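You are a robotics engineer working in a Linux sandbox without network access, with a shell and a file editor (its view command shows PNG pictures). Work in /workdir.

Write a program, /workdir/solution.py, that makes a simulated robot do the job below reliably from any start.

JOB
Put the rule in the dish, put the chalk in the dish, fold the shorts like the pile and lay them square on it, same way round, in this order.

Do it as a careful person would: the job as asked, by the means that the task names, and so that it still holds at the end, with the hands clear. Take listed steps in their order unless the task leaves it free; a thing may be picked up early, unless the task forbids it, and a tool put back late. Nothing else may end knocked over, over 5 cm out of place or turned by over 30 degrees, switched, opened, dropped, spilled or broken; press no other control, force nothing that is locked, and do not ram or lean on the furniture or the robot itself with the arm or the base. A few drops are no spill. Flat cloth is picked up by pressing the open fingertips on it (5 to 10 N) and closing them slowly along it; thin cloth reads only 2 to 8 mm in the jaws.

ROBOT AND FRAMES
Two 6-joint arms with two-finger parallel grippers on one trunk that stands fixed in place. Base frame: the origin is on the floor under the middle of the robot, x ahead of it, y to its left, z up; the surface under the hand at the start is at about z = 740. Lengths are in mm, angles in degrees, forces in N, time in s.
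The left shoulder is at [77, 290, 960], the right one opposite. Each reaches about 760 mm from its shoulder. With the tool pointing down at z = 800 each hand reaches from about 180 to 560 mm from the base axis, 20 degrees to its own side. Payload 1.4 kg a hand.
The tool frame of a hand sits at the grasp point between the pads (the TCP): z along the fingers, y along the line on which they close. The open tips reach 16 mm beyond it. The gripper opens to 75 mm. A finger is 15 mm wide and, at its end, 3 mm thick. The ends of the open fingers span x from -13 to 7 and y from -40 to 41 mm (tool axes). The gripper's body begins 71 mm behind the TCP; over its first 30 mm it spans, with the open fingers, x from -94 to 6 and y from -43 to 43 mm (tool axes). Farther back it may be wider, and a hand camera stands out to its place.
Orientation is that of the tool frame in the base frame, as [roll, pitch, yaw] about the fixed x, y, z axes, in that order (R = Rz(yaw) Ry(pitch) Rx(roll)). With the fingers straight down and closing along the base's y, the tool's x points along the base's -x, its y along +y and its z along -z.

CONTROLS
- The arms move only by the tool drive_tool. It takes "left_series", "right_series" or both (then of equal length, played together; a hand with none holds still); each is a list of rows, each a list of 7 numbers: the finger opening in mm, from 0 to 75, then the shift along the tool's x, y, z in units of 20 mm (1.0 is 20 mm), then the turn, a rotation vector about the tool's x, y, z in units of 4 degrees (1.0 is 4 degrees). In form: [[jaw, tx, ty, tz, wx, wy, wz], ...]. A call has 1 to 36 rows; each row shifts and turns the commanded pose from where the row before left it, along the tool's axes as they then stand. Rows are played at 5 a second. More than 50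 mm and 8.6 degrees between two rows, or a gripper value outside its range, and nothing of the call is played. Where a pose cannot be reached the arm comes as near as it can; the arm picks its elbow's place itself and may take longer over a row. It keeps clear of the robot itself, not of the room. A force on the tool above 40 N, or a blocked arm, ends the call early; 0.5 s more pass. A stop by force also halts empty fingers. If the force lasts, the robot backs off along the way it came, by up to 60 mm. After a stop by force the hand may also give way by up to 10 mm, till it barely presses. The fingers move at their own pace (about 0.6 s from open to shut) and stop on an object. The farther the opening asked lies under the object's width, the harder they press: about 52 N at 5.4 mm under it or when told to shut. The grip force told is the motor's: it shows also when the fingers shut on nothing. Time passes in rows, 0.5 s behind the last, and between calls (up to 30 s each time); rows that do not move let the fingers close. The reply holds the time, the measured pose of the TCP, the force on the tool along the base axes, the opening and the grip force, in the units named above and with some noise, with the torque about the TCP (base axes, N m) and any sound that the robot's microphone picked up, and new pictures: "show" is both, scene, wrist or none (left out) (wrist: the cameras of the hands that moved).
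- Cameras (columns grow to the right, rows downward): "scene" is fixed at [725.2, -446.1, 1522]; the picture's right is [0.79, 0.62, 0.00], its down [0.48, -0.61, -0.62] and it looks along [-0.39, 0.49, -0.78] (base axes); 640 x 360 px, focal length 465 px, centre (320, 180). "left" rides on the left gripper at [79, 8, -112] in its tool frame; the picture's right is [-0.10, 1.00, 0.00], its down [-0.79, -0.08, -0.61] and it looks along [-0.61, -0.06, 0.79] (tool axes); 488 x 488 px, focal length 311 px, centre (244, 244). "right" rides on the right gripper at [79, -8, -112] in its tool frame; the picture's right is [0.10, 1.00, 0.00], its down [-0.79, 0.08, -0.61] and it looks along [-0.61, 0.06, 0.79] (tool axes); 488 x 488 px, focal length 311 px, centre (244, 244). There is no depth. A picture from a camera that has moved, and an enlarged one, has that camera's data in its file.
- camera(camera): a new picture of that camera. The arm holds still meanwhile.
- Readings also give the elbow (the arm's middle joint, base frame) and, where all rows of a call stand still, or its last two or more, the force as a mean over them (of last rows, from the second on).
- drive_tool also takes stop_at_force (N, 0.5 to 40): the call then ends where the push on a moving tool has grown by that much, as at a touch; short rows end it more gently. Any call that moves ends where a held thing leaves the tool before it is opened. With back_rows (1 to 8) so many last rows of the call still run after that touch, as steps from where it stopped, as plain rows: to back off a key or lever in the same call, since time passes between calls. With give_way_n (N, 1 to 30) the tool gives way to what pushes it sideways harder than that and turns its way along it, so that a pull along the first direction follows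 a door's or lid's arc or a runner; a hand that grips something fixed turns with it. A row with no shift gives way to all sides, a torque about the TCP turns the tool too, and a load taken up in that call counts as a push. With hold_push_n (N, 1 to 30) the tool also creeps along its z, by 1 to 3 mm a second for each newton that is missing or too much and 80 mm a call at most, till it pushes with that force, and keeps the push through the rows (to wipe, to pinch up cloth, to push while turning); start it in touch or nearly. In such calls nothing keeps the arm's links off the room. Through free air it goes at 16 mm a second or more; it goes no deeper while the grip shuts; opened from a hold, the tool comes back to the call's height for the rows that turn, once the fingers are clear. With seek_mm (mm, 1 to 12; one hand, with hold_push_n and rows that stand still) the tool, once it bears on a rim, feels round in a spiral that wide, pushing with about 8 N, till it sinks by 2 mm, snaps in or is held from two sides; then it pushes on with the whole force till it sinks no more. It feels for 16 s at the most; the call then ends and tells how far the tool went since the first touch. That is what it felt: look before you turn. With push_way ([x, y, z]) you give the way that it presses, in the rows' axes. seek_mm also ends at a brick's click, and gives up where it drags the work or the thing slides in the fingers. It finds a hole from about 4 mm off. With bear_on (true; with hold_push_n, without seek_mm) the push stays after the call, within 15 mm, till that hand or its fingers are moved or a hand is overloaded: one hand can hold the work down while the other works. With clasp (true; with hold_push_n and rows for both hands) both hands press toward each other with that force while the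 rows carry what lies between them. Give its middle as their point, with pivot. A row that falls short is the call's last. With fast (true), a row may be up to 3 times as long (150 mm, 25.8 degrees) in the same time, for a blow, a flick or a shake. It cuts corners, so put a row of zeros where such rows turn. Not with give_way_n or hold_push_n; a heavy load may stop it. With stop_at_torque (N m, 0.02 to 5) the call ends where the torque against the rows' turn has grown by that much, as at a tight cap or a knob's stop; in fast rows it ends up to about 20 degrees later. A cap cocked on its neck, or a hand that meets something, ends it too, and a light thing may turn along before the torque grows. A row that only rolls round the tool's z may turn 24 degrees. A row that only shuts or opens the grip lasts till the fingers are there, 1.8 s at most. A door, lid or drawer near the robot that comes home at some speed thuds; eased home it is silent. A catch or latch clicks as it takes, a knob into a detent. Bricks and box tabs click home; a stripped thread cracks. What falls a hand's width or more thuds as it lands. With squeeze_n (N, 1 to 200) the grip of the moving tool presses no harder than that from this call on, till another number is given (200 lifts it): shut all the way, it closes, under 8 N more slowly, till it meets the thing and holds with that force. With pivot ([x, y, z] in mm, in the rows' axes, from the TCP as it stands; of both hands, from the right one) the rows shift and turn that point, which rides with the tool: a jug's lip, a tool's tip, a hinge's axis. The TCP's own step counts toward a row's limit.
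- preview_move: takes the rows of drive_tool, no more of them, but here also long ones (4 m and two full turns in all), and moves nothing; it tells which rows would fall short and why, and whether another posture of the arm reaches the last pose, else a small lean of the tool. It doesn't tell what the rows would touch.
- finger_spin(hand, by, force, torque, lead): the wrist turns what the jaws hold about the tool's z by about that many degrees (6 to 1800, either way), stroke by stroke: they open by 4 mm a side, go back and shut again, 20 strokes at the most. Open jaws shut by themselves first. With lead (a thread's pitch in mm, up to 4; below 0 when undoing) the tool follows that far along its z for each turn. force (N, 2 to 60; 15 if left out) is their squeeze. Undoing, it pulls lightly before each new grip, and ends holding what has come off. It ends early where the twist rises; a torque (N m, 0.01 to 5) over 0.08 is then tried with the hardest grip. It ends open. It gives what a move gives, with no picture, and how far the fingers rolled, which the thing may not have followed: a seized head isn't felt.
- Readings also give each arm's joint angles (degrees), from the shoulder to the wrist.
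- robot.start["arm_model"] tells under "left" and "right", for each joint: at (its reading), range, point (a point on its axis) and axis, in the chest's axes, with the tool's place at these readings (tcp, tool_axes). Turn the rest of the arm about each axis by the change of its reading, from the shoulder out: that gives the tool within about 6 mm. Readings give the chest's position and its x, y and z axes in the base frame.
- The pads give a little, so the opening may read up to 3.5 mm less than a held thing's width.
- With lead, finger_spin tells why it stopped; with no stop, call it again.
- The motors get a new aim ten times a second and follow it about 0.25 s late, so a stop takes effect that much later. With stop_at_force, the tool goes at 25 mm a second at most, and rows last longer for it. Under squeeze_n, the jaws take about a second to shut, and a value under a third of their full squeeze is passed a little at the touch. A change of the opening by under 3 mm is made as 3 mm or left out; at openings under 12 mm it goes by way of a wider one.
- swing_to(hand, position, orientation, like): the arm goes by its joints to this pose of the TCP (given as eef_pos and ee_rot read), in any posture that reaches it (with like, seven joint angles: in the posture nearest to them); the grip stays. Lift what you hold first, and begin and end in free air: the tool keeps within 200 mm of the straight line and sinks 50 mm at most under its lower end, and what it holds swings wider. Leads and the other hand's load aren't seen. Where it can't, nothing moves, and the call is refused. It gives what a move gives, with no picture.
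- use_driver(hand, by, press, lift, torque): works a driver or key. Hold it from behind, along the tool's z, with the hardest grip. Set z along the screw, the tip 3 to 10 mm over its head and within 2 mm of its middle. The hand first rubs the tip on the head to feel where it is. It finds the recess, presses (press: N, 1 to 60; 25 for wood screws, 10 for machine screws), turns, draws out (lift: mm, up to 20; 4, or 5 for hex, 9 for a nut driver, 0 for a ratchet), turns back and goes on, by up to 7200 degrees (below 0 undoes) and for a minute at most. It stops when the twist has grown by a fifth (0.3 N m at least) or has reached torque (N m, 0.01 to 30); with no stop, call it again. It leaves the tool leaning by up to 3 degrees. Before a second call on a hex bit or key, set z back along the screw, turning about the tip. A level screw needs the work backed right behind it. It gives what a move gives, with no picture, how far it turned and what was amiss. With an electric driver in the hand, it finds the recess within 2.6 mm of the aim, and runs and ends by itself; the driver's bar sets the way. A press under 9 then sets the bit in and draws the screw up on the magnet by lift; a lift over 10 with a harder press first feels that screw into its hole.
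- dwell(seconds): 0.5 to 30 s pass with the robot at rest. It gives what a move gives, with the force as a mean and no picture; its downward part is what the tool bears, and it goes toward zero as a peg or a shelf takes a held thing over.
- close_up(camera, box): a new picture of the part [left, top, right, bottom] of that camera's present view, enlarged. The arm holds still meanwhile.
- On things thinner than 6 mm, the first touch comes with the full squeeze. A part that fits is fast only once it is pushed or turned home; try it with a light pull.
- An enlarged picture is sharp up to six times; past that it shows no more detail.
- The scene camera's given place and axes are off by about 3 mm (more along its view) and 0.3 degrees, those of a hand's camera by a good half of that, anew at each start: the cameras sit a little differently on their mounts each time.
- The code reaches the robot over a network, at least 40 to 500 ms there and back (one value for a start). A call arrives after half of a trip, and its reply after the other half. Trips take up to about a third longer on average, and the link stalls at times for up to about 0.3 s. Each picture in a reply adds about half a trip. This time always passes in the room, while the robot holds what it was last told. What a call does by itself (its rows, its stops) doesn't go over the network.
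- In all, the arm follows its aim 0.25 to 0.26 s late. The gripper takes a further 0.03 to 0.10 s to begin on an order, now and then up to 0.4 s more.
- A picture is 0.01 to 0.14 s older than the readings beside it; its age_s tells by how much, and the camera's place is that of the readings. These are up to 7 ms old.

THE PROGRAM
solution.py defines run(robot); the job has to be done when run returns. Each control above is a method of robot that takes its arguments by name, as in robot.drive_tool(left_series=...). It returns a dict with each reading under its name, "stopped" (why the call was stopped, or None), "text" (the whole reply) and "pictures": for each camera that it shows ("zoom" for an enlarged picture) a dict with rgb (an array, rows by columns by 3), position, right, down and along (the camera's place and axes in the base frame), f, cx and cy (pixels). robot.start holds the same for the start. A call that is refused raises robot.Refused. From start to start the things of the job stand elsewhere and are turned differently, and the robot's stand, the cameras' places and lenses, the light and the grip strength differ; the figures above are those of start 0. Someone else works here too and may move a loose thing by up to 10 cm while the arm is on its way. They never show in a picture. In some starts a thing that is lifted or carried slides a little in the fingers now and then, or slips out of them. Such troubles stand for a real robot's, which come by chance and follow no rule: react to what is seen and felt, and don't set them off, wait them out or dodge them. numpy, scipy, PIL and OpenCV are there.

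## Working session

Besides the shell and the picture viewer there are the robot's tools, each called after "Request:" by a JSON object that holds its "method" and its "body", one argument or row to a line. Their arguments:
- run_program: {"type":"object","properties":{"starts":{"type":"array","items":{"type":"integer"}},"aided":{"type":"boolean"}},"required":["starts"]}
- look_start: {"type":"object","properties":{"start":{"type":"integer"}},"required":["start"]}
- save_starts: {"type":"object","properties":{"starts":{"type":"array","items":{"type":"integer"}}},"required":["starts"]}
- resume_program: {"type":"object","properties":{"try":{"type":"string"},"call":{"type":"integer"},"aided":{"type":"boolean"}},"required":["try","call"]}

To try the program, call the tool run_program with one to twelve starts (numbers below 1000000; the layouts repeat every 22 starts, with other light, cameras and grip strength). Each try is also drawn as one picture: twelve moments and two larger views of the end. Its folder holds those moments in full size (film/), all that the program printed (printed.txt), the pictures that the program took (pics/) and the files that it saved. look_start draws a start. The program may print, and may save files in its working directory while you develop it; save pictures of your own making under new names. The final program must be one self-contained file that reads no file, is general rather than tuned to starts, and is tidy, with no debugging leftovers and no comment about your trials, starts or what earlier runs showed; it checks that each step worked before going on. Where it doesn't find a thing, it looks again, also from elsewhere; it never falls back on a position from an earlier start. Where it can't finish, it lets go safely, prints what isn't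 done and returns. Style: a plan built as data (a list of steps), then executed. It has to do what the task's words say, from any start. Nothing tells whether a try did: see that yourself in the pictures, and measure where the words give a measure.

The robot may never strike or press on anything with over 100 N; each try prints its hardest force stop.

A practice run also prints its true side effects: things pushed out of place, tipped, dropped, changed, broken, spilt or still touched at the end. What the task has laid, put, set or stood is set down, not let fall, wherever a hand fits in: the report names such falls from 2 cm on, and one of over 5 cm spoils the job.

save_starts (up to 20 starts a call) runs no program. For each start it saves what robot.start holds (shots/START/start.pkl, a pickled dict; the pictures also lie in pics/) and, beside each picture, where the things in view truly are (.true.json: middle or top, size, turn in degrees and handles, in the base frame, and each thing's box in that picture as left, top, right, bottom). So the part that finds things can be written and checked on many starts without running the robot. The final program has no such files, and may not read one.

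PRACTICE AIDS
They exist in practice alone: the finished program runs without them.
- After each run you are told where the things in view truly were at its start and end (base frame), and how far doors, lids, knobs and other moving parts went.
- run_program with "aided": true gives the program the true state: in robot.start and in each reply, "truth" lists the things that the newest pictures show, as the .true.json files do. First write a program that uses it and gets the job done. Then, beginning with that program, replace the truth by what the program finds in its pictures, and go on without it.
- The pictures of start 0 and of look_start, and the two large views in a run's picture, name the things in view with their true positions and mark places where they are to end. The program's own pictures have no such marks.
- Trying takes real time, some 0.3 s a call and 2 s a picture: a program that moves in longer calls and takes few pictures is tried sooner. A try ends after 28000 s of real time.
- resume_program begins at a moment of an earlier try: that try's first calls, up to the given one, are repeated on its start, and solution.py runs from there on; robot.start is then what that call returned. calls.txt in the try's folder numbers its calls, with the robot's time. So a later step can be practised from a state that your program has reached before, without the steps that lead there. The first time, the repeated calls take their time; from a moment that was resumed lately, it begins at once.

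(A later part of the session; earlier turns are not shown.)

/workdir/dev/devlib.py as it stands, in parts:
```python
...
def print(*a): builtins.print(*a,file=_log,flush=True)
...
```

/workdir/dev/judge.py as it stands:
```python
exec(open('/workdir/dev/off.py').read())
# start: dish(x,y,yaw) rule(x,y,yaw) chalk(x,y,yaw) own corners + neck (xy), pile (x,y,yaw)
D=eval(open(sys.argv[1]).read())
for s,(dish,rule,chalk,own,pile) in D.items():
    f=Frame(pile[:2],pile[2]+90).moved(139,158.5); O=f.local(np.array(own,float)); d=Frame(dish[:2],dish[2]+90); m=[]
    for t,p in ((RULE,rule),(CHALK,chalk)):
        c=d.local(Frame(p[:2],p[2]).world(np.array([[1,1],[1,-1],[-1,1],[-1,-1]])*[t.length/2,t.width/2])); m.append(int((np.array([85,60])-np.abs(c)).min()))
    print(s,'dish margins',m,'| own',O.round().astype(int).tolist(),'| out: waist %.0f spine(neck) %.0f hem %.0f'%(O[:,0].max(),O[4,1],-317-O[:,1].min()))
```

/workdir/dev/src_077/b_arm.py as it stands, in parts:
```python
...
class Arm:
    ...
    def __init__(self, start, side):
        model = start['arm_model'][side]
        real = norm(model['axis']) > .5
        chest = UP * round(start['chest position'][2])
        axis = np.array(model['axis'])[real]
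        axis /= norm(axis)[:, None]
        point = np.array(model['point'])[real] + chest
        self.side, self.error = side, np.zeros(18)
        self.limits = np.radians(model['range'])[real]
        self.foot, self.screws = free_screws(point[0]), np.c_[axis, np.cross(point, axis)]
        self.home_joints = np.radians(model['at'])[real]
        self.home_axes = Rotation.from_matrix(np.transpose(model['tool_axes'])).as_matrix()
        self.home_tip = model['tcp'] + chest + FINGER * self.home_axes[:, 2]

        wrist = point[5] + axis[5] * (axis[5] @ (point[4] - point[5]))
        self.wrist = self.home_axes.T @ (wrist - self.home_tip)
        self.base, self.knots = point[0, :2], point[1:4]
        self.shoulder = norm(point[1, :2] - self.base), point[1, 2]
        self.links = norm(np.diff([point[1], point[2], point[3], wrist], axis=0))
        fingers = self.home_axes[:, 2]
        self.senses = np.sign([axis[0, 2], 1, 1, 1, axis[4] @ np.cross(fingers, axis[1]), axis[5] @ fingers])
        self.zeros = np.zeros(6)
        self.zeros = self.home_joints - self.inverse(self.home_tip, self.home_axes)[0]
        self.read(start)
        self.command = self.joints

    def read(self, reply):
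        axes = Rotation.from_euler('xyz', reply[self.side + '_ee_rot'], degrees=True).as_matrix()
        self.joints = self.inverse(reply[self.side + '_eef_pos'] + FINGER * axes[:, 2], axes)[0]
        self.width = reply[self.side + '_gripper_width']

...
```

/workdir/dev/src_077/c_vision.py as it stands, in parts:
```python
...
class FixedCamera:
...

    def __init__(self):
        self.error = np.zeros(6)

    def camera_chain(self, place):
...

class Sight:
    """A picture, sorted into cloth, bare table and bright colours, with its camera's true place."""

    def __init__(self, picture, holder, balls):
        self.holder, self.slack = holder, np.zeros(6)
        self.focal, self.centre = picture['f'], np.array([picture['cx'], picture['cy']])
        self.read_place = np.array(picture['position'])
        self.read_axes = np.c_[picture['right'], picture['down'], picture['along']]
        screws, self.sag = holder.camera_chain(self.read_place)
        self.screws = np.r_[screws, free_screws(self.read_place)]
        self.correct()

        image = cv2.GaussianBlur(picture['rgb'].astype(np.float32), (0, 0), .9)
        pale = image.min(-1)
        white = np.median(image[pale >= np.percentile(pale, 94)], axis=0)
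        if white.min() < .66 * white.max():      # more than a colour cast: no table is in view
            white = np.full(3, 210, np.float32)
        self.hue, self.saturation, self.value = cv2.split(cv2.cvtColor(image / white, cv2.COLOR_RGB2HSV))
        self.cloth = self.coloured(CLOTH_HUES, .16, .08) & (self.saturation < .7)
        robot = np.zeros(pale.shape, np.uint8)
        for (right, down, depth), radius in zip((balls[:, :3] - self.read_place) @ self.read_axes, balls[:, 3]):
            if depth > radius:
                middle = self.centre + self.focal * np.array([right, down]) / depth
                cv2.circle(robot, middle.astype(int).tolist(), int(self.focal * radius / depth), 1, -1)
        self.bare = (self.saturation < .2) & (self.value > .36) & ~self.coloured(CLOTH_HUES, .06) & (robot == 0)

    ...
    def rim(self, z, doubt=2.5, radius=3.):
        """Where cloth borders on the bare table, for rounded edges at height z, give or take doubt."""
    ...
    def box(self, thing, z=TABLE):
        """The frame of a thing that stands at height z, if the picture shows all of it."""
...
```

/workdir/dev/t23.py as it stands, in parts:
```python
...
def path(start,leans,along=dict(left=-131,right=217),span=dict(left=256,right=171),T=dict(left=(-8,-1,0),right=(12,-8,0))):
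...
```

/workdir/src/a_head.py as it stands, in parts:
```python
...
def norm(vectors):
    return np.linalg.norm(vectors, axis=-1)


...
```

View /workdir/view/t.png

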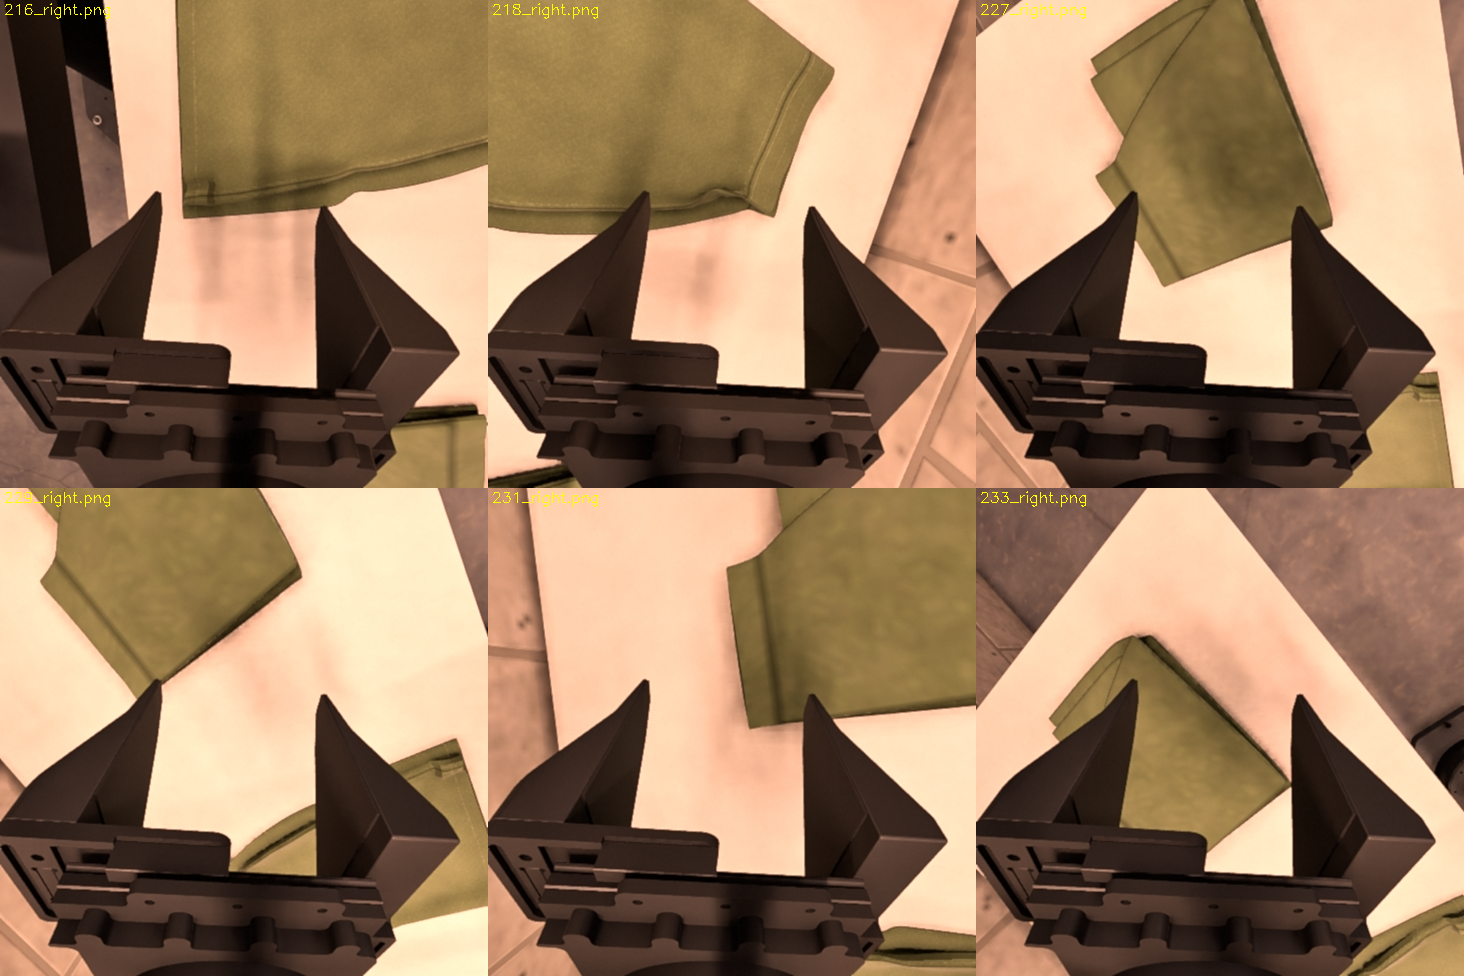

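View /workdir/runs/077_start530/film.png

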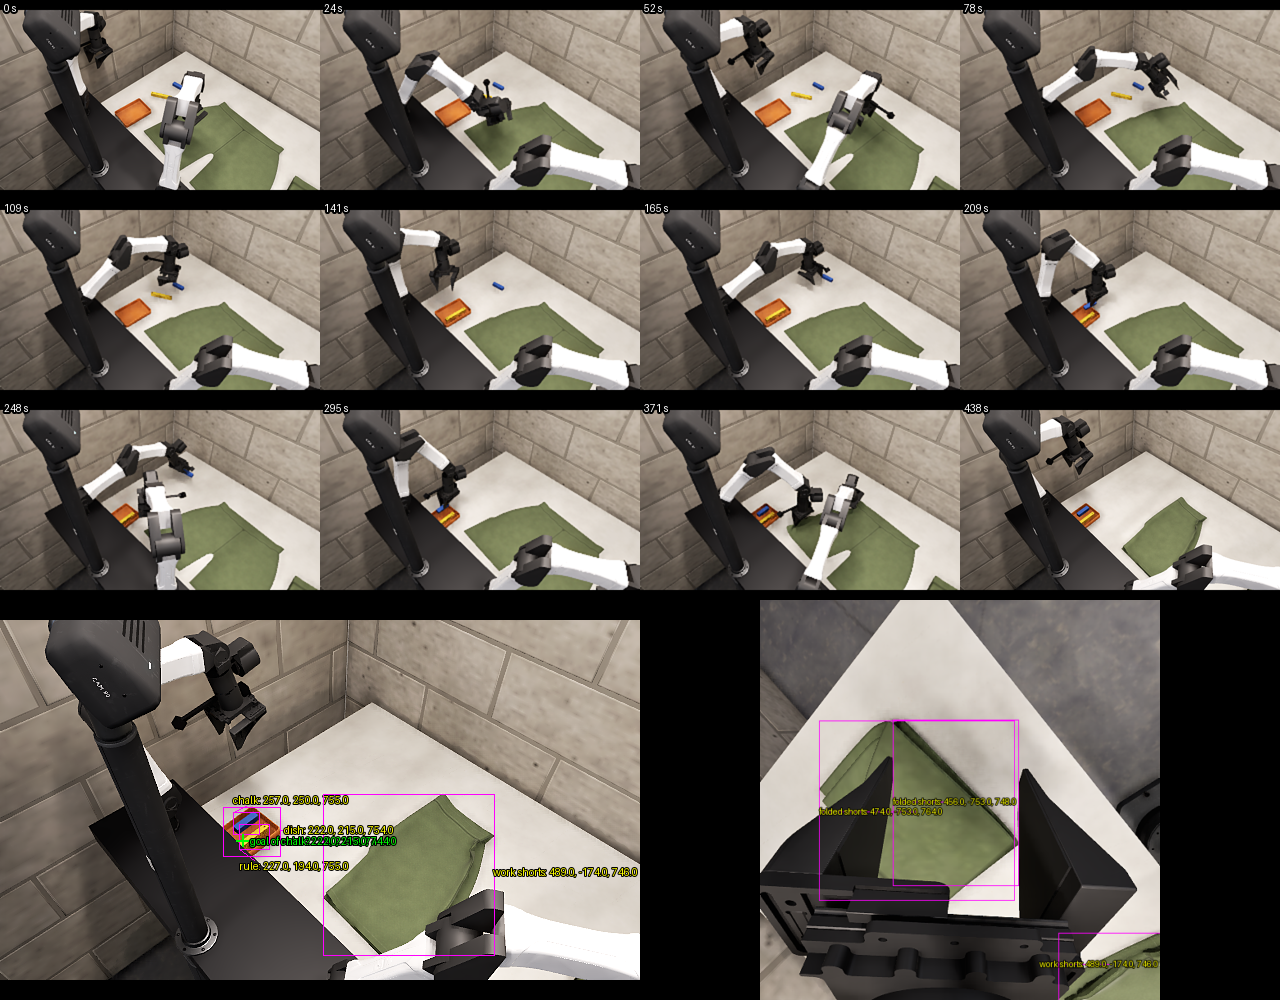

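```bash
cd /workdir && cat > dev/bal.py <<'E'
import cv2,numpy as np
def old(rgb):
    image=cv2.GaussianBlur(rgb.astype(np.float32),(0,0),.9); pale=image.min(-1)
    return image/np.median(image[pale>=np.percentile(pale,94)],axis=0)
def new(rgb,top=99,clip=246):
    image=cv2.GaussianBlur(rgb.astype(np.float32),(0,0),.9)
    blown=image>clip
    pale=image.min(-1)*~blown.any(-1)
    image/=np.median(image[pale>=np.percentile(pale,top)],axis=0)
    image=np.where(blown,image.max(-1,keepdims=True),image)
    return image/np.float32(np.percentile(image.min(-1),97))
E
python3 - <<'E'
import sys,glob; sys.path.insert(0,'/workdir/dev')
from bal import *
f=sorted(glob.glob('/workdir/runs/077_start530/pics/*_right.png')); T=[]
for x in f:
    rgb=cv2.imread(x)[...,::-1]; o=[]
    for im in (old(rgb),new(rgb,97),new(rgb,99),new(rgb,99.7)):
        h,s,v=cv2.split(cv2.cvtColor(im,cv2.COLOR_RGB2HSV)); m=(h>40)&(h<150)&(s>.14)&(s<.6)&(v>.2)
        o.append([int(m.sum()/1000)]+[round(float(np.median(c[m])),2) for c in (h,s,v)] if m.any() else None)
    print(x[-13:],round(float((rgb.max(-1)>250).mean()),2),o)
    T.append(cv2.resize((new(rgb)*220).clip(0,255).astype(np.uint8)[...,::-1],(266,266),interpolation=cv2.INTER_AREA))
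T+=[T[0]*0]*(-len(T)%6)
cv2.imwrite('/workdir/view/t.png',np.vstack([np.hstack(T[k:k+6]) for k in range(0,len(T),6)]))
E
```

```text
000_right.png 0.23 [[0, 52.2, 0.39, 0.99], [94, 83.77, 0.27, 0.51], [94, 63.54, 0.29, 0.51], [92, 46.36, 0.37, 0.56]]
004_right.png 0.26 [[49, 46.71, 0.35, 0.65], [50, 78.63, 0.27, 0.6], [50, 74.02, 0.29, 0.6], [50, 55.95, 0.31, 0.61]]
028_right.png 0.14 [[106, 47.31, 0.35, 0.59], [108, 80.91, 0.26, 0.54], [108, 68.2, 0.29, 0.54], [108, 55.43, 0.31, 0.56]]
031_right.png 0.19 [[62, 53.62, 0.31, 0.61], [62, 76.99, 0.28, 0.59], [62, 76.19, 0.28, 0.59], [62, 63.57, 0.29, 0.59]]
033_right.png 0.2 [[67, 41.95, 0.38, 0.66], [84, 77.86, 0.25, 0.58], [85, 65.55, 0.28, 0.58], [84, 53.19, 0.31, 0.6]]
036_right.png 0.11 [[118, 51.22, 0.35, 0.52], [118, 87.15, 0.22, 0.49], [118, 67.73, 0.29, 0.49], [119, 60.54, 0.31, 0.5]]
038_right.png 0.2 [[114, 46.29, 0.36, 0.61], [0, 58.96, 0.15, 0.31], [116, 64.5, 0.29, 0.56], [115, 56.0, 0.31, 0.57]]
041_right.png 0.16 [[64, 50.26, 0.35, 0.55], [64, 84.04, 0.27, 0.52], [64, 78.71, 0.29, 0.52], [64, 58.21, 0.31, 0.52]]
044_right.png 0.19 [[88, 52.2, 0.35, 0.55], [88, 83.07, 0.28, 0.52], [89, 72.3, 0.3, 0.52], [89, 58.72, 0.32, 0.52]]
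046_right.png 0.11 [[86, 59.66, 0.3, 0.6], [86, 81.16, 0.27, 0.6], [86, 71.7, 0.29, 0.6], [86, 66.04, 0.29, 0.6]]
057_right.png 0.13 [[45, 55.56, 0.34, 0.53], [46, 76.06, 0.32, 0.52], [46, 72.31, 0.31, 0.51], [46, 70.47, 0.32, 0.51]]
059_right.png 0.33 [[69, 44.89, 0.38, 0.61], [71, 84.14, 0.27, 0.55], [71, 75.01, 0.29, 0.55], [71, 54.69, 0.33, 0.57]]
117_right.png 0.11 [[25, 55.67, 0.35, 0.49], [25, 76.67, 0.31, 0.47], [25, 75.63, 0.32, 0.47], [25, 71.82, 0.33, 0.47]]
127_right.png 0.1 [[25, 57.26, 0.34, 0.48], [25, 76.16, 0.32, 0.47], [25, 75.41, 0.32, 0.47], [25, 72.49, 0.33, 0.47]]
137_right.png 0.15 [[24, 43.41, 0.4, 0.54], [25, 79.5, 0.3, 0.47], [25, 78.12, 0.3, 0.47], [25, 68.49, 0.34, 0.48]]
177_right.png 0.14 [[42, 41.37, 0.4, 0.59], [48, 75.48, 0.32, 0.52], [47, 64.21, 0.29, 0.51], [47, 53.19, 0.33, 0.54]]
179_right.png 0.33 [[68, 45.99, 0.37, 0.6], [70, 83.99, 0.27, 0.55], [70, 74.92, 0.29, 0.55], [70, 56.04, 0.32, 0.56]]
192_right.png 0.14 [[35, 60.2, 0.31, 0.47], [35, 75.27, 0.29, 0.46], [35, 75.63, 0.29, 0.46], [35, 73.39, 0.3, 0.46]]
202_right.png 0.2 [[54, 60.67, 0.33, 0.34], [52, 79.87, 0.3, 0.34], [53, 71.35, 0.32, 0.34], [53, 69.2, 0.33, 0.34]]
216_right.png 0.2 [[67, 49.22, 0.36, 0.6], [68, 74.64, 0.3, 0.56], [68, 74.37, 0.3, 0.56], [68, 56.5, 0.33, 0.58]]
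218_right.png 0.24 [[68, 46.61, 0.37, 0.61], [69, 82.75, 0.27, 0.55], [69, 71.6, 0.3, 0.55], [69, 52.9, 0.35, 0.58]]
227_right.png 0.41 [[47, 44.68, 0.4, 0.5], [53, 80.03, 0.29, 0.46], [54, 66.42, 0.31, 0.46], [53, 51.37, 0.37, 0.49]]
229_right.png 0.43 [[26, 40.88, 0.42, 0.59], [49, 83.04, 0.27, 0.51], [50, 65.16, 0.3, 0.51], [49, 49.6, 0.36, 0.55]]
231_right.png 0.33 [[54, 46.08, 0.39, 0.56], [55, 76.87, 0.3, 0.51], [56, 74.53, 0.31, 0.51], [55, 55.91, 0.35, 0.53]]
233_right.png 0.26 [[28, 45.27, 0.38, 0.59], [29, 73.86, 0.3, 0.53], [30, 68.09, 0.31, 0.53], [29, 52.22, 0.35, 0.57]]
```

View /workdir/view/t.png

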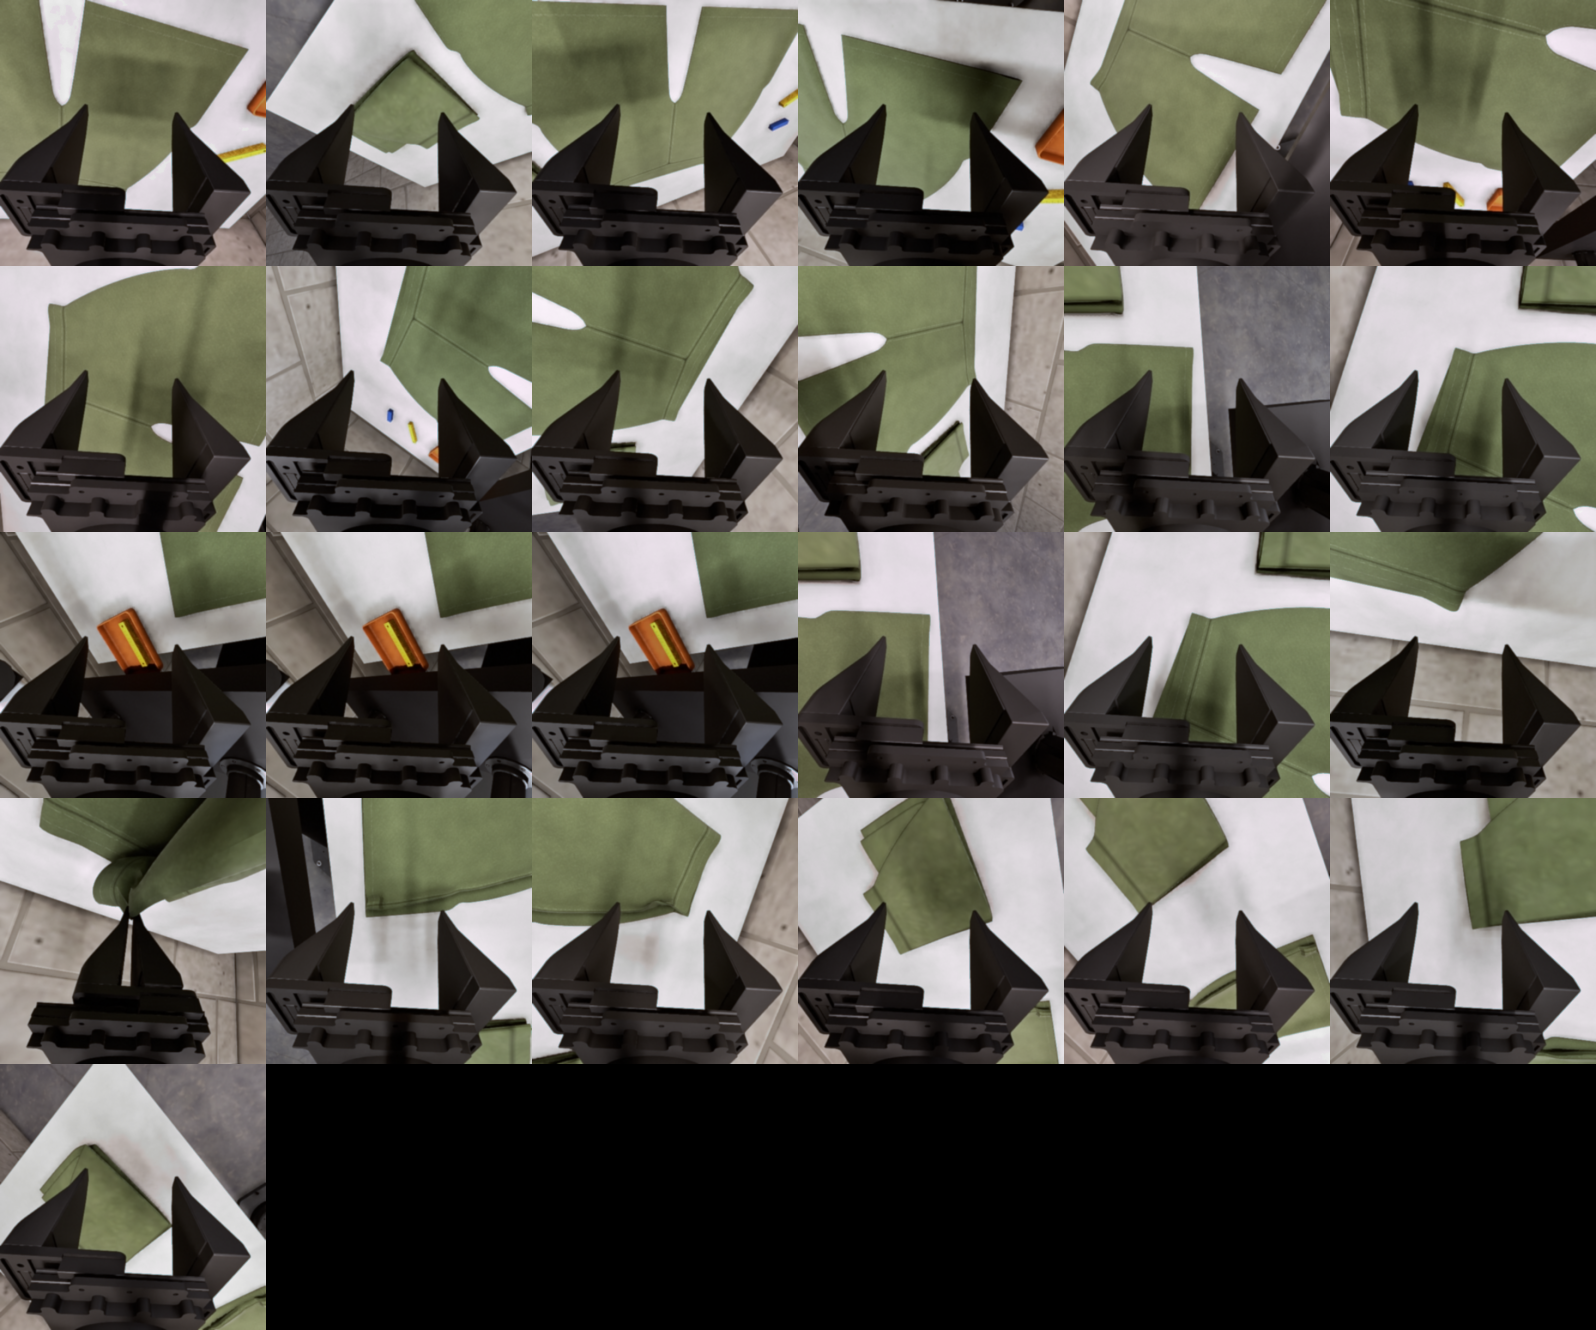

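Request:
{"method": "save_starts", "body": {
  "starts": [1000,1001,1002,1003,1004,1005,1006,1007,1008,1009,1010,1011,1012,1013,1014,1015,1016,1017,1018,1019]
}}

```text
shots/1000: start.pkl, pics/000_scene.true.json, pics/000_right.true.json, pics/000_left.true.json
shots/1001: start.pkl, pics/000_scene.true.json, pics/000_right.true.json, pics/000_left.true.json
shots/1002: start.pkl, pics/000_scene.true.json, pics/000_right.true.json, pics/000_left.true.json
shots/1003: start.pkl, pics/000_scene.true.json, pics/000_right.true.json, pics/000_left.true.json
shots/1004: start.pkl, pics/000_scene.true.json, pics/000_right.true.json, pics/000_left.true.json
shots/1005: start.pkl, pics/000_scene.true.json, pics/000_right.true.json, pics/000_left.true.json
shots/1006: start.pkl, pics/000_scene.true.json, pics/000_right.true.json, pics/000_left.true.json
shots/1007: start.pkl, pics/000_scene.true.json, pics/000_right.true.json, pics/000_left.true.json
shots/1008: start.pkl, pics/000_scene.true.json, pics/000_right.true.json, pics/000_left.true.json
shots/1009: start.pkl, pics/000_scene.true.json, pics/000_right.true.json, pics/000_left.true.json
shots/1010: start.pkl, pics/000_scene.true.json, pics/000_right.true.json, pics/000_left.true.json
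shots/1011: start.pkl, pics/000_scene.true.json, pics/000_right.true.json, pics/000_left.true.json
shots/1012: start.pkl, pics/000_scene.true.json, pics/000_right.true.json, pics/000_left.true.json
shots/1013: start.pkl, pics/000_scene.true.json, pics/000_right.true.json, pics/000_left.true.json
shots/1014: start.pkl, pics/000_scene.true.json, pics/000_right.true.json, pics/000_left.true.json
shots/1015: start.pkl, pics/000_scene.true.json, pics/000_right.true.json, pics/000_left.true.json
shots/1016: start.pkl, pics/000_scene.true.json, pics/000_right.true.json, pics/000_left.true.json
shots/1017: start.pkl, pics/000_scene.true.json, pics/000_right.true.json, pics/000_left.true.json
shots/1018: start.pkl, pics/000_scene.true.json, pics/000_right.true.json, pics/000_left.true.json
shots/1019: start.pkl, pics/000_scene.true.json, pics/000_right.true.json, pics/000_left.true.json
```

```bash
cd /workdir && cat >> dev/bal.py <<'E'
def pooled(rgb,tints,share=.75,least=300):
    image=cv2.GaussianBlur(rgb.astype(np.float32),(0,0),.9)
    pale=image.min(-1)
    table=image[(pale>share*np.percentile(pale,97))&(cv2.dilate(rgb.max(-1),np.ones((5,5)))<252)]
    if len(table)>least: tints.append(np.median(table/table.mean(1,keepdims=True),axis=0))
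    blown=image>248
    image/=np.median(tints or [[1,1,1]],axis=0)
    image=np.where(blown,image.max(-1,keepdims=True),image)
    return image/np.float32(np.percentile(image.min(-1),97))
E
cat > dev/t98.py <<'E'
import sys,glob; sys.path.insert(0,'/workdir/dev')
from bal import *
from multiprocessing import Pool
cv2.setNumThreads(1)
def stats(im):
    h,s,v=cv2.split(cv2.cvtColor(im.astype(np.float32),cv2.COLOR_RGB2HSV)); m=(h>40)&(h<150)&(s>.14)&(s<.6)&(v>.2)
    return [float(np.median(c[m])) for c in (h,s)] if m.sum()>8000 else [np.nan]*2
def one(a):
    run,cam,gain=a; f=sorted(glob.glob('/workdir/runs/%s/pics/*_%s.png'%(run,cam)))[1:26]; O=[]; t1=[];t2=[];t3=[]
    for x in f:
        rgb=np.ascontiguousarray(cv2.imread(x)[...,::-1])
        if gain: rgb=(rgb*np.array(gain)).clip(0,255).astype(np.uint8)
        O.append([stats(old(rgb)),stats(pooled(rgb,t1)),stats(pooled(rgb,t2,.85)),stats(pooled(rgb,t3,.65))])
    O=np.array(O); return '%s %s %s '%a+' | '.join('h %.0f..%.0f..%.0f s %.2f..%.2f nan%d'%(*np.nanpercentile(O[:,k,0],[0,50,100]),*np.nanpercentile(O[:,k,1],[0,100]),np.isnan(O[:,k,0]).sum()) for k in range(4))+' n %d %d %d/%d'%(len(t1),len(t2),len(t3),len(f))
A=[(r,c,None) for r,c in [('077_start530','right'),('077_start509','left'),('073_start484','right'),('067_start455','left'),('073_start489','right'),('056_start9','scene'),('066_start387','left'),('057_start206','left'),('076_start512','right'),('076_start514','right'),('069_start404','left'),('075_start500','left'),('075_start501','right'),('075_start501','scene')]]
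A+=[('075_start501','right',g) for g in ([1.6,1.2,.95],[.95,1.2,1.6],[1.15,1.5,1.15],[1.5,1.15,1.5],[1.5,1.5,1.5],[.6,.5,.4])]
with Pool(2) as p:
    for r in p.imap(one,A): print(r)
E
time python3 dev/t98.py; cat > dev/t99.py <<'E'
import sys,glob; sys.path.insert(0,'/workdir/dev')
from bal import *
R=[]
for x in sorted(glob.glob('/workdir/shots/*/pics/000_*.png')):
    if int(x.split('/')[3])<1000: continue
    rgb=np.ascontiguousarray(cv2.imread(x)[...,::-1]); t=[]; pooled(rgb,t); w=np.percentile(rgb.reshape(-1,3),97,axis=0)
    R.append((round(float(t[0].min()/t[0].max()),2) if t else 0,round(float((rgb.max(-1)>250).mean()),2),x.split('/')[3],x[:-4].split('_')[-1],t[0].round(2).tolist() if t else None,w.tolist()))
print(len(R)); 
for r in sorted(R)[:8]+[None]+sorted(R,key=lambda r:-r[1])[:6]+[None]+sorted(R,key=lambda r:sum(r[5]))[:3]: print(r and (r[:4],np.round(r[4],2) if r[4] else None,r[5]))
E
python3 dev/t99.py
```

```text
077_start530 right None h 41..47..61 s 0.30..0.42 nan0 | h 74..78..80 s 0.28..0.32 nan0 | h 40..76..78 s 0.28..0.55 nan1 | h 80..85..88 s 0.25..0.30 nan0 n 15 6 21/24
077_start509 left None h 71..74..76 s 0.22..0.33 nan4 | h 74..76..77 s 0.21..0.33 nan4 | h 73..75..76 s 0.21..0.33 nan4 | h 74..77..78 s 0.21..0.33 nan4 n 25 25 25/25
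073_start484 right None h 57..72..74 s 0.30..0.34 nan0 | h 73..74..75 s 0.30..0.33 nan0 | h 73..74..74 s 0.30..0.33 nan0 | h 74..74..75 s 0.30..0.33 nan0 n 11 11 11/11
067_start455 left None h 54..74..81 s 0.17..0.27 nan3 | h 81..82..86 s 0.18..0.27 nan4 | h 81..82..83 s 0.18..0.27 nan4 | h 82..83..91 s 0.18..0.27 nan4 n 25 25 25/25
073_start489 right None h 77..79..79 s 0.31..0.35 nan0 | h 78..80..81 s 0.30..0.35 nan0 | h 78..80..81 s 0.30..0.35 nan0 | h 79..81..82 s 0.30..0.35 nan0 n 11 11 11/11
056_start9 scene None h 87..87..92 s 0.27..0.27 nan9 | h 87..87..91 s 0.27..0.29 nan9 | h 87..87..90 s 0.27..0.29 nan9 | h 88..88..91 s 0.27..0.29 nan9 n 12 12 12/12
066_start387 left None h 70..77..78 s 0.18..0.33 nan2 | h 77..78..79 s 0.18..0.32 nan2 | h 77..77..78 s 0.18..0.32 nan2 | h 77..78..79 s 0.18..0.32 nan2 n 25 25 25/25
057_start206 left None h 76..79..82 s 0.25..0.33 nan3 | h 82..84..85 s 0.22..0.31 nan3 | h 82..83..84 s 0.23..0.31 nan3 | h 83..84..87 s 0.22..0.31 nan3 n 25 25 25/25
076_start512 right None h 66..67..78 s 0.27..0.37 nan0 | h 78..80..81 s 0.27..0.32 nan0 | h 66..79..80 s 0.27..0.35 nan0 | h 81..84..89 s 0.24..0.31 nan0 n 22 16 24/25
076_start514 right None h 59..71..73 s 0.27..0.33 nan0 | h 72..74..76 s 0.26..0.31 nan0 | h 72..74..75 s 0.26..0.31 nan0 | h 72..74..76 s 0.26..0.31 nan0 n 25 24 25/25
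069_start404 left None h 82..85..86 s 0.20..0.28 nan3 | h 85..86..87 s 0.19..0.28 nan3 | h 85..85..86 s 0.20..0.28 nan3 | h 86..86..89 s 0.19..0.28 nan3 n 25 25 25/25
075_start500 left None h 88..89..97 s 0.18..0.27 nan2 | h 89..90..92 s 0.18..0.27 nan2 | h 88..90..91 s 0.18..0.27 nan2 | h 89..90..92 s 0.18..0.27 nan2 n 25 25 25/25
075_start501 right None h 80..83..84 s 0.29..0.33 nan0 | h 80..83..85 s 0.29..0.32 nan0 | h 80..83..85 s 0.29..0.32 nan0 | h 80..83..85 s 0.29..0.32 nan0 n 25 25 25/25
075_start501 scene None h 75..75..78 s 0.34..0.36 nan7 | h 79..80..81 s 0.31..0.34 nan7 | h 75..75..77 s 0.34..0.35 nan7 | h 80..80..82 s 0.31..0.33 nan7 n 12 12 12/12
075_start501 right [1.6, 1.2, 0.95] h 41..41..47 s 0.36..0.49 nan5 | h 43..73..83 s 0.18..0.56 nan0 | h 43..44..60 s 0.21..0.56 nan0 | h 79..82..85 s 0.29..0.34 nan0 n 4 0 17/25
075_start501 right [0.95, 1.2, 1.6] h 99..132..147 s 0.14..0.20 nan4 | h 84..88..93 s 0.26..0.31 nan2 | h 86..91..146 s 0.26..0.31 nan13 | h 81..88..91 s 0.27..0.32 nan0 n 9 1 19/25
075_start501 right [1.15, 1.5, 1.15] h 95..102..120 s 0.23..0.47 nan0 | h 80..84..107 s 0.28..0.47 nan0 | h 99..105..120 s 0.27..0.48 nan0 | h 80..84..86 s 0.29..0.33 nan0 n 9 0 20/25
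075_start501 right [1.5, 1.15, 1.5] h 41..44..56 s 0.24..0.28 nan16 | h 80..84..89 s 0.27..0.32 nan2 | h nan..nan..nan s nan..nan nan25 | h 81..85..88 s 0.28..0.32 nan0 n 9 0 20/25
075_start501 right [1.5, 1.5, 1.5] h 78..81..83 s 0.31..0.35 nan0 | h 80..84..89 s 0.28..0.33 nan0 | h 79..82..84 s 0.29..0.33 nan0 | h 80..85..91 s 0.27..0.33 nan0 n 21 18 23/25
075_start501 right [0.6, 0.5, 0.4] h 80..83..84 s 0.30..0.33 nan0 | h 80..83..85 s 0.29..0.33 nan0 | h 80..83..85 s 0.30..0.33 nan0 | h 80..83..85 s 0.29..0.33 nan0 n 25 25 25/25
60
((0.83, 0.0, '1013', 'scene'), array([1.09, 1.  , 0.91]), [213.0, 194.0, 179.0])
((0.83, 0.0, '1015', 'left'), array([1.09, 1.01, 0.9 ]), [211.0, 199.0, 181.0])
((0.85, 0.0, '1011', 'left'), array([1.08, 1.01, 0.91]), [214.0, 200.0, 181.0])
((0.85, 0.0, '1015', 'scene'), array([1.07, 1.01, 0.92]), [224.0, 211.0, 196.0])
((0.85, 0.0, '1019', 'right'), array([1.08, 1.  , 0.92]), [209.0, 195.0, 182.0])
((0.88, 0.0, '1002', 'scene'), array([1.07, 1.  , 0.93]), [242.0, 227.0, 212.0])
((0.88, 0.0, '1007', 'left'), array([1.06, 1.  , 0.94]), [208.0, 197.0, 186.0])
((0.88, 0.0, '1015', 'right'), array([1.06, 1.01, 0.93]), [231.0, 222.0, 206.0])
None
((0.88, 0.02, '1000', 'right'), array([1.06, 1.  , 0.93]), [247.0, 235.0, 219.0])
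((0.97, 0.02, '1004', 'scene'), array([0.99, 1.02, 0.99]), [226.0, 232.0, 228.0])
((0.98, 0.02, '1009', 'scene'), array([1.  , 1.01, 0.99]), [225.0, 225.0, 223.0])
((0.96, 0.02, '1014', 'scene'), array([1.01, 1.01, 0.97]), [231.0, 231.0, 225.0])
((0.98, 0.01, '1003', 'scene'), array([1.01, 1.  , 0.99]), [234.0, 232.0, 233.0])
((0.98, 0.01, '1005', 'scene'), array([0.99, 1.01, 1.01]), [234.0, 239.0, 240.0])
None
((0.91, 0.0, '1012', 'left'), array([1.04, 1.02, 0.95]), [162.0, 163.0, 159.0])
((0.89, 0.0, '1010', 'left'), array([1.06, 0.99, 0.95]), [188.0, 176.0, 169.0])
((0.89, 0.0, '1012', 'scene'), array([1.05, 1.01, 0.94]), [189.0, 183.0, 171.0])
numpy/lib/_nanfunctions_impl.py:1406: RuntimeWarning: All-NaN slice encountered
  return _nanquantile_unchecked(

real	0m31.062s
user	0m55.827s
sys	0m3.942s
```

```bash
cd /workdir && python3 - <<'E'
import pickle
print(pickle.load(open('/workdir/shots/1000/start.pkl','rb'))['pictures']['left']['rgb'].dtype)
p='src/c_vision.py'; s=open(p).read()
a=s.index("        image = cv2.GaussianBlur(picture['rgb']"); b=s.index("        self.cloth = self.coloured")
s=s[:a]+"""        image = whitened(picture['rgb'], holder.tints)
        self.hue, self.saturation, self.value = cv2.split(cv2.cvtColor(image, cv2.COLOR_RGB2HSV))
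"""+s[b:]
s=s.replace("robot = np.zeros(pale.shape, np.uint8)","robot = np.zeros(self.cloth.shape, np.uint8)")
s=s.replace("""    def __init__(self):
        self.error = np.zeros(6)
""","""    def __init__(self):
        self.error, self.tints = np.zeros(6), []
""")
s=s.replace('''class Sight:
''','''def whitened(rgb, tints):
    """A picture scaled so that the table is white. tints gathers what a camera's pictures tell of its colour cast."""
    image = cv2.GaussianBlur(rgb.astype(np.float32), (0, 0), .9)
    pale, blown = image.min(-1), image > 248
    table = image[(pale > .67 * np.percentile(pale, 97)) & (cv2.dilate(rgb.max(-1), np.ones((5, 5))) < 252)]
    if len(table) > 300:
        tints.append(np.median(table / table.mean(1, keepdims=True), axis=0))
    image /= np.median(tints or [[1, 1, 1]], axis=0)
    image = np.where(blown, image.max(-1, keepdims=True), image)      # a blown-out channel is the brightest one
    return image / np.float32(np.percentile(image.min(-1), 97))


class Sight:
''')
open(p,'w').write(s)
p='src/b_arm.py'; s=open(p).read()
s=s.replace("self.side, self.error = side, np.zeros(18)","self.side, self.error, self.tints = side, np.zeros(18), []")
open(p,'w').write(s)
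E
cat > dev/t100.py <<'E'
import glob,json,sys,cv2,numpy as np,pickle
from multiprocessing import Pool
cv2.setNumThreads(1)
def load(d):
    g={}; exec(''.join(open(f).read() for f in sorted(glob.glob(d+'/*.py'))),g); return g
A,B=load('/workdir/dev/src_077'),load('/workdir/src')
def one(d):
    H={c:(A['FixedCamera'](),B['FixedCamera']()) for c in ('left','right','scene')}; R=[]
    for x in sorted(glob.glob(d+'/pics/*.png'))[3:]:
        cam=x[:-4].split('_')[-1]; j=json.load(open(x[:-4]+'.json'))
        if cam not in H: continue
        pic=dict(j,rgb=np.ascontiguousarray(cv2.imread(x)[...,::-1]))
        a,b=(G['Sight'](pic,h,np.zeros((0,4))) for G,h in zip((A,B),H[cam]))
        r=dict(x=x,cloth=(int(a.cloth.sum()),int(b.cloth.sum())),rim=(len(a.rim(744).points),len(b.rim(744).points)),bare=(int(a.bare.sum()),int(b.bare.sum())))
        if cam!='right':
            for n in ('RULE','CHALK','DISH'):
                fa,fb=a.box(A[n]),b.box(B[n]); r[n]=(fa is not None,fb is not None,float(np.linalg.norm(fa.origin-fb.origin)) if fa and fb else 0)
        R.append(r)
    return R
D=sorted(glob.glob('/workdir/runs/07[567]_start*'))+['/workdir/runs/067_start455','/workdir/runs/066_start387','/workdir/runs/057_start206','/workdir/runs/069_start404']
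with Pool(2) as p: R=sum(p.map(one,D,1),[])
pickle.dump(R,open('/tmp/cmp.pkl','wb')); print(len(R))
for k in ('cloth','rim','bare'):
    L=sorted(((r[k][1]+.02*{'rim':1000}.get(k,1e5))/(r[k][0]+.02*{'rim':1000}.get(k,1e5)),r['x'][14:],r[k]) for r in R)
    print(k,np.percentile([l[0] for l in L],[0,.5,2,10,50,90,98]).round(3)); [print('   ',round(l[0],2),l[1:]) for l in L[:6]]
for n in ('RULE','CHALK','DISH'):
    L=[r for r in R if n in r]; print(n,'both',sum(r[n][0] and r[n][1] for r in L),'old only',[r['x'][14:] for r in L if r[n][0]>r[n][1]],'new only',sum(r[n][0]<r[n][1] for r in L),'shift',np.percentile([r[n][2] for r in L if r[n][0] and r[n][1]],[50,95,100]).round(1))
E
cat runs/077_start530/pics/216_right.json | head -c 400; time python3 dev/t100.py
```

```text
uint8
{"position": [336.9, -291.3, 1084.0], "right": [0.9927, -0.075, -0.0942], "down": [-0.0488, -0.9658, 0.2546], "along": [-0.1101, -0.2481, -0.9625], "f": 310.6, "cx": 244.0, "cy": 244.0, "age_s": 0.036}3099
cloth [0.752 0.904 0.96  0.993 1.    1.002 1.026]
    0.75 ('067_start455/pics/014_left.png', (43372, 32135))
    0.83 ('067_start455/pics/290_left.png', (396, 0))
    0.85 ('077_start527/pics/088_left.png', (12478, 10294))
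    0.85 ('075_start502/pics/101_left.png', (9849, 8083))
    0.85 ('067_start455/pics/019_left.png', (30361, 25653))
    0.86 ('057_start206/pics/014_left.png', (67934, 58076))
rim [0.714 0.904 0.953 0.991 1.    1.009 1.048]
    0.71 ('069_start404/pics/087_left.png', (8, 0))
    0.79 ('057_start206/pics/014_left.png', (163, 124))
    0.8 ('075_start502/pics/169_left.png', (76, 57))
    0.82 ('067_start455/pics/022_left.png', (334, 271))
    0.83 ('067_start455/pics/014_left.png', (108, 86))
    0.83 ('076_start519/pics/104_left.png', (33, 24))
bare [0.856 0.956 0.979 0.997 1.001 1.012 1.117]
    0.86 ('067_start455/pics/006_left.png', (95644, 81550))
    0.89 ('077_start529/pics/144_left.png', (94309, 83908))
    0.92 ('075_start505/pics/006_left.png', (105994, 96947))
    0.92 ('077_start528/pics/006_left.png', (110662, 101399))
    0.92 ('075_start501/pics/006_left.png', (96558, 89133))
    0.94 ('076_start516/pics/222_scene.png', (171506, 161527))
RULE both 689 old only ['076_start513/pics/023_left.png', '077_start520/pics/019_left.png', '077_start529/pics/111_left.png', '077_start530/pics/009_left.png', '077_start530/pics/162_left.png', '066_start387/pics/003_left.png'] new only 20 shift [0.1 0.9 5.8]
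CHALK both 519 old only [] new only 13 shift [0.  0.4 1. ]
DISH both 758 old only ['075_start499/pics/224_scene.png', '075_start499/pics/228_scene.png', '075_start499/pics/232_scene.png', '075_start499/pics/236_scene.png', '075_start499/pics/240_scene.png', '076_start515/pics/219_scene.png', '076_start516/pics/222_scene.png', '076_start516/pics/234_scene.png', '077_start524/pics/169_scene.png', '077_start524/pics/271_scene.png', '077_start524/pics/279_scene.png', '077_start524/pics/283_scene.png', '077_start524/pics/287_scene.png', '077_start526/pics/002_scene.png', '077_start529/pics/205_scene.png', '066_start387/pics/225_scene.png', '066_start387/pics/229_scene.png', '066_start387/pics/241_scene.png'] new only 2 shift [0.1 0.6 3.5]
real	1m47.193s
user	3m24.091s
sys	0m1.646s
```

```bash
cd /workdir && cat > dev/j077.txt <<'E'
{509:((281,158,-112),(275,135,157),(290,181,158),[[473,-939],[487,-956],[551,-829],[543,-855],[535,-660]],(414,-811,-84)),
520:((254,108,-85),(265,87,-174),(261,134,-174),[[501,-949],[502,-976],[582,-856],[565,-869],[584,-676]],(449,-824,-95)),
521:((301,183,-90),(300,161,180),(306,205,0),[[490,-931],[504,-949],[577,-818],[562,-851],[565,-658]],(430,-796,-89)),
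522:((339,174,-100),(334,153,-9),(348,198,-9),[[515,-905],[524,-933],[596,-829],[582,-834],[615,-647]],(456,-772,-96)),
523:((276,115,-97),(277,93,-7),(278,138,173),[[407,-935],[407,-971],[488,-860],[482,-859],[505,-669]],(353,-804,-93)),
524:((347,332,-91),(342,313,0),(343,358,180),[[528,-736],[536,-766],[623,-657],[611,-658],[642,-469]],(489,-598,-97)),
525:((245,120,-95),(256,99,176),(270,141,174),[[438,-948],[454,-959],[529,-843],[522,-858],[533,-664]],(392,-803,-88)),
526:((318,181,-79),(321,159,-168),(314,204,-168),[[482,-920],[497,-935],[545,-824],[538,-830],[540,-640]],(409,-797,-88)),
527:((313,167,-86),(311,146,4),(313,189,4),[[515,-921],[531,-940],[599,-815],[588,-824],[587,-631]],(460,-787,-85)),
528:((311,161,-105),(303,138,164),(317,184,-15),[[461,-910],[468,-933],[539,-806],[526,-818],[527,-623]],(391,-780,-86)),
529:((302,200,-68),(306,177,22),(293,223,-158),[[512,-877],[523,-895],[589,-786],[576,-787],[588,-596]],(454,-746,-94))}
E
python3 dev/judge.py dev/j077.txt
```

```text
509 dish margins [19, 24] | own [[-94, -292], [-82, -310], [-5, -191], [-15, -216], [-3, -21]] | out: waist -3 spine(neck) -21 hem -7
520 dish margins [13, 23] | own [[-76, -278], [-73, -305], [-4, -179], [-20, -193], [-17, 1]] | out: waist -4 spine(neck) 1 hem -12
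521 dish margins [21, 27] | own [[-81, -295], [-68, -313], [8, -183], [-8, -216], [-2, -23]] | out: waist 8 spine(neck) -23 hem -4
522 dish margins [21, 23] | own [[-66, -285], [-55, -312], [6, -201], [-7, -207], [6, -18]] | out: waist 6 spine(neck) -18 hem -5
523 dish margins [18, 25] | own [[-78, -286], [-76, -322], [-1, -207], [-7, -207], [6, -16]] | out: waist 6 spine(neck) -16 hem 5
524 dish margins [17, 22] | own [[-83, -291], [-72, -320], [1, -201], [-11, -203], [-3, -12]] | out: waist 1 spine(neck) -12 hem 3
525 dish margins [9, 24] | own [[-98, -305], [-82, -317], [-3, -203], [-11, -218], [7, -25]] | out: waist 7 spine(neck) -25 hem -0
526 dish margins [21, 25] | own [[-70, -284], [-56, -299], [-4, -190], [-11, -196], [-3, -6]] | out: waist -3 spine(neck) -6 hem -18
527 dish margins [19, 27] | own [[-96, -297], [-82, -317], [-3, -199], [-15, -207], [1, -14]] | out: waist 1 spine(neck) -14 hem 0
528 dish margins [20, 25] | own [[-78, -293], [-73, -316], [7, -195], [-7, -206], [8, -11]] | out: waist 8 spine(neck) -11 hem -1
529 dish margins [17, 24] | own [[-72, -285], [-60, -302], [-2, -189], [-14, -191], [-16, 0]] | out: waist -2 spine(neck) 0 hem -15
```

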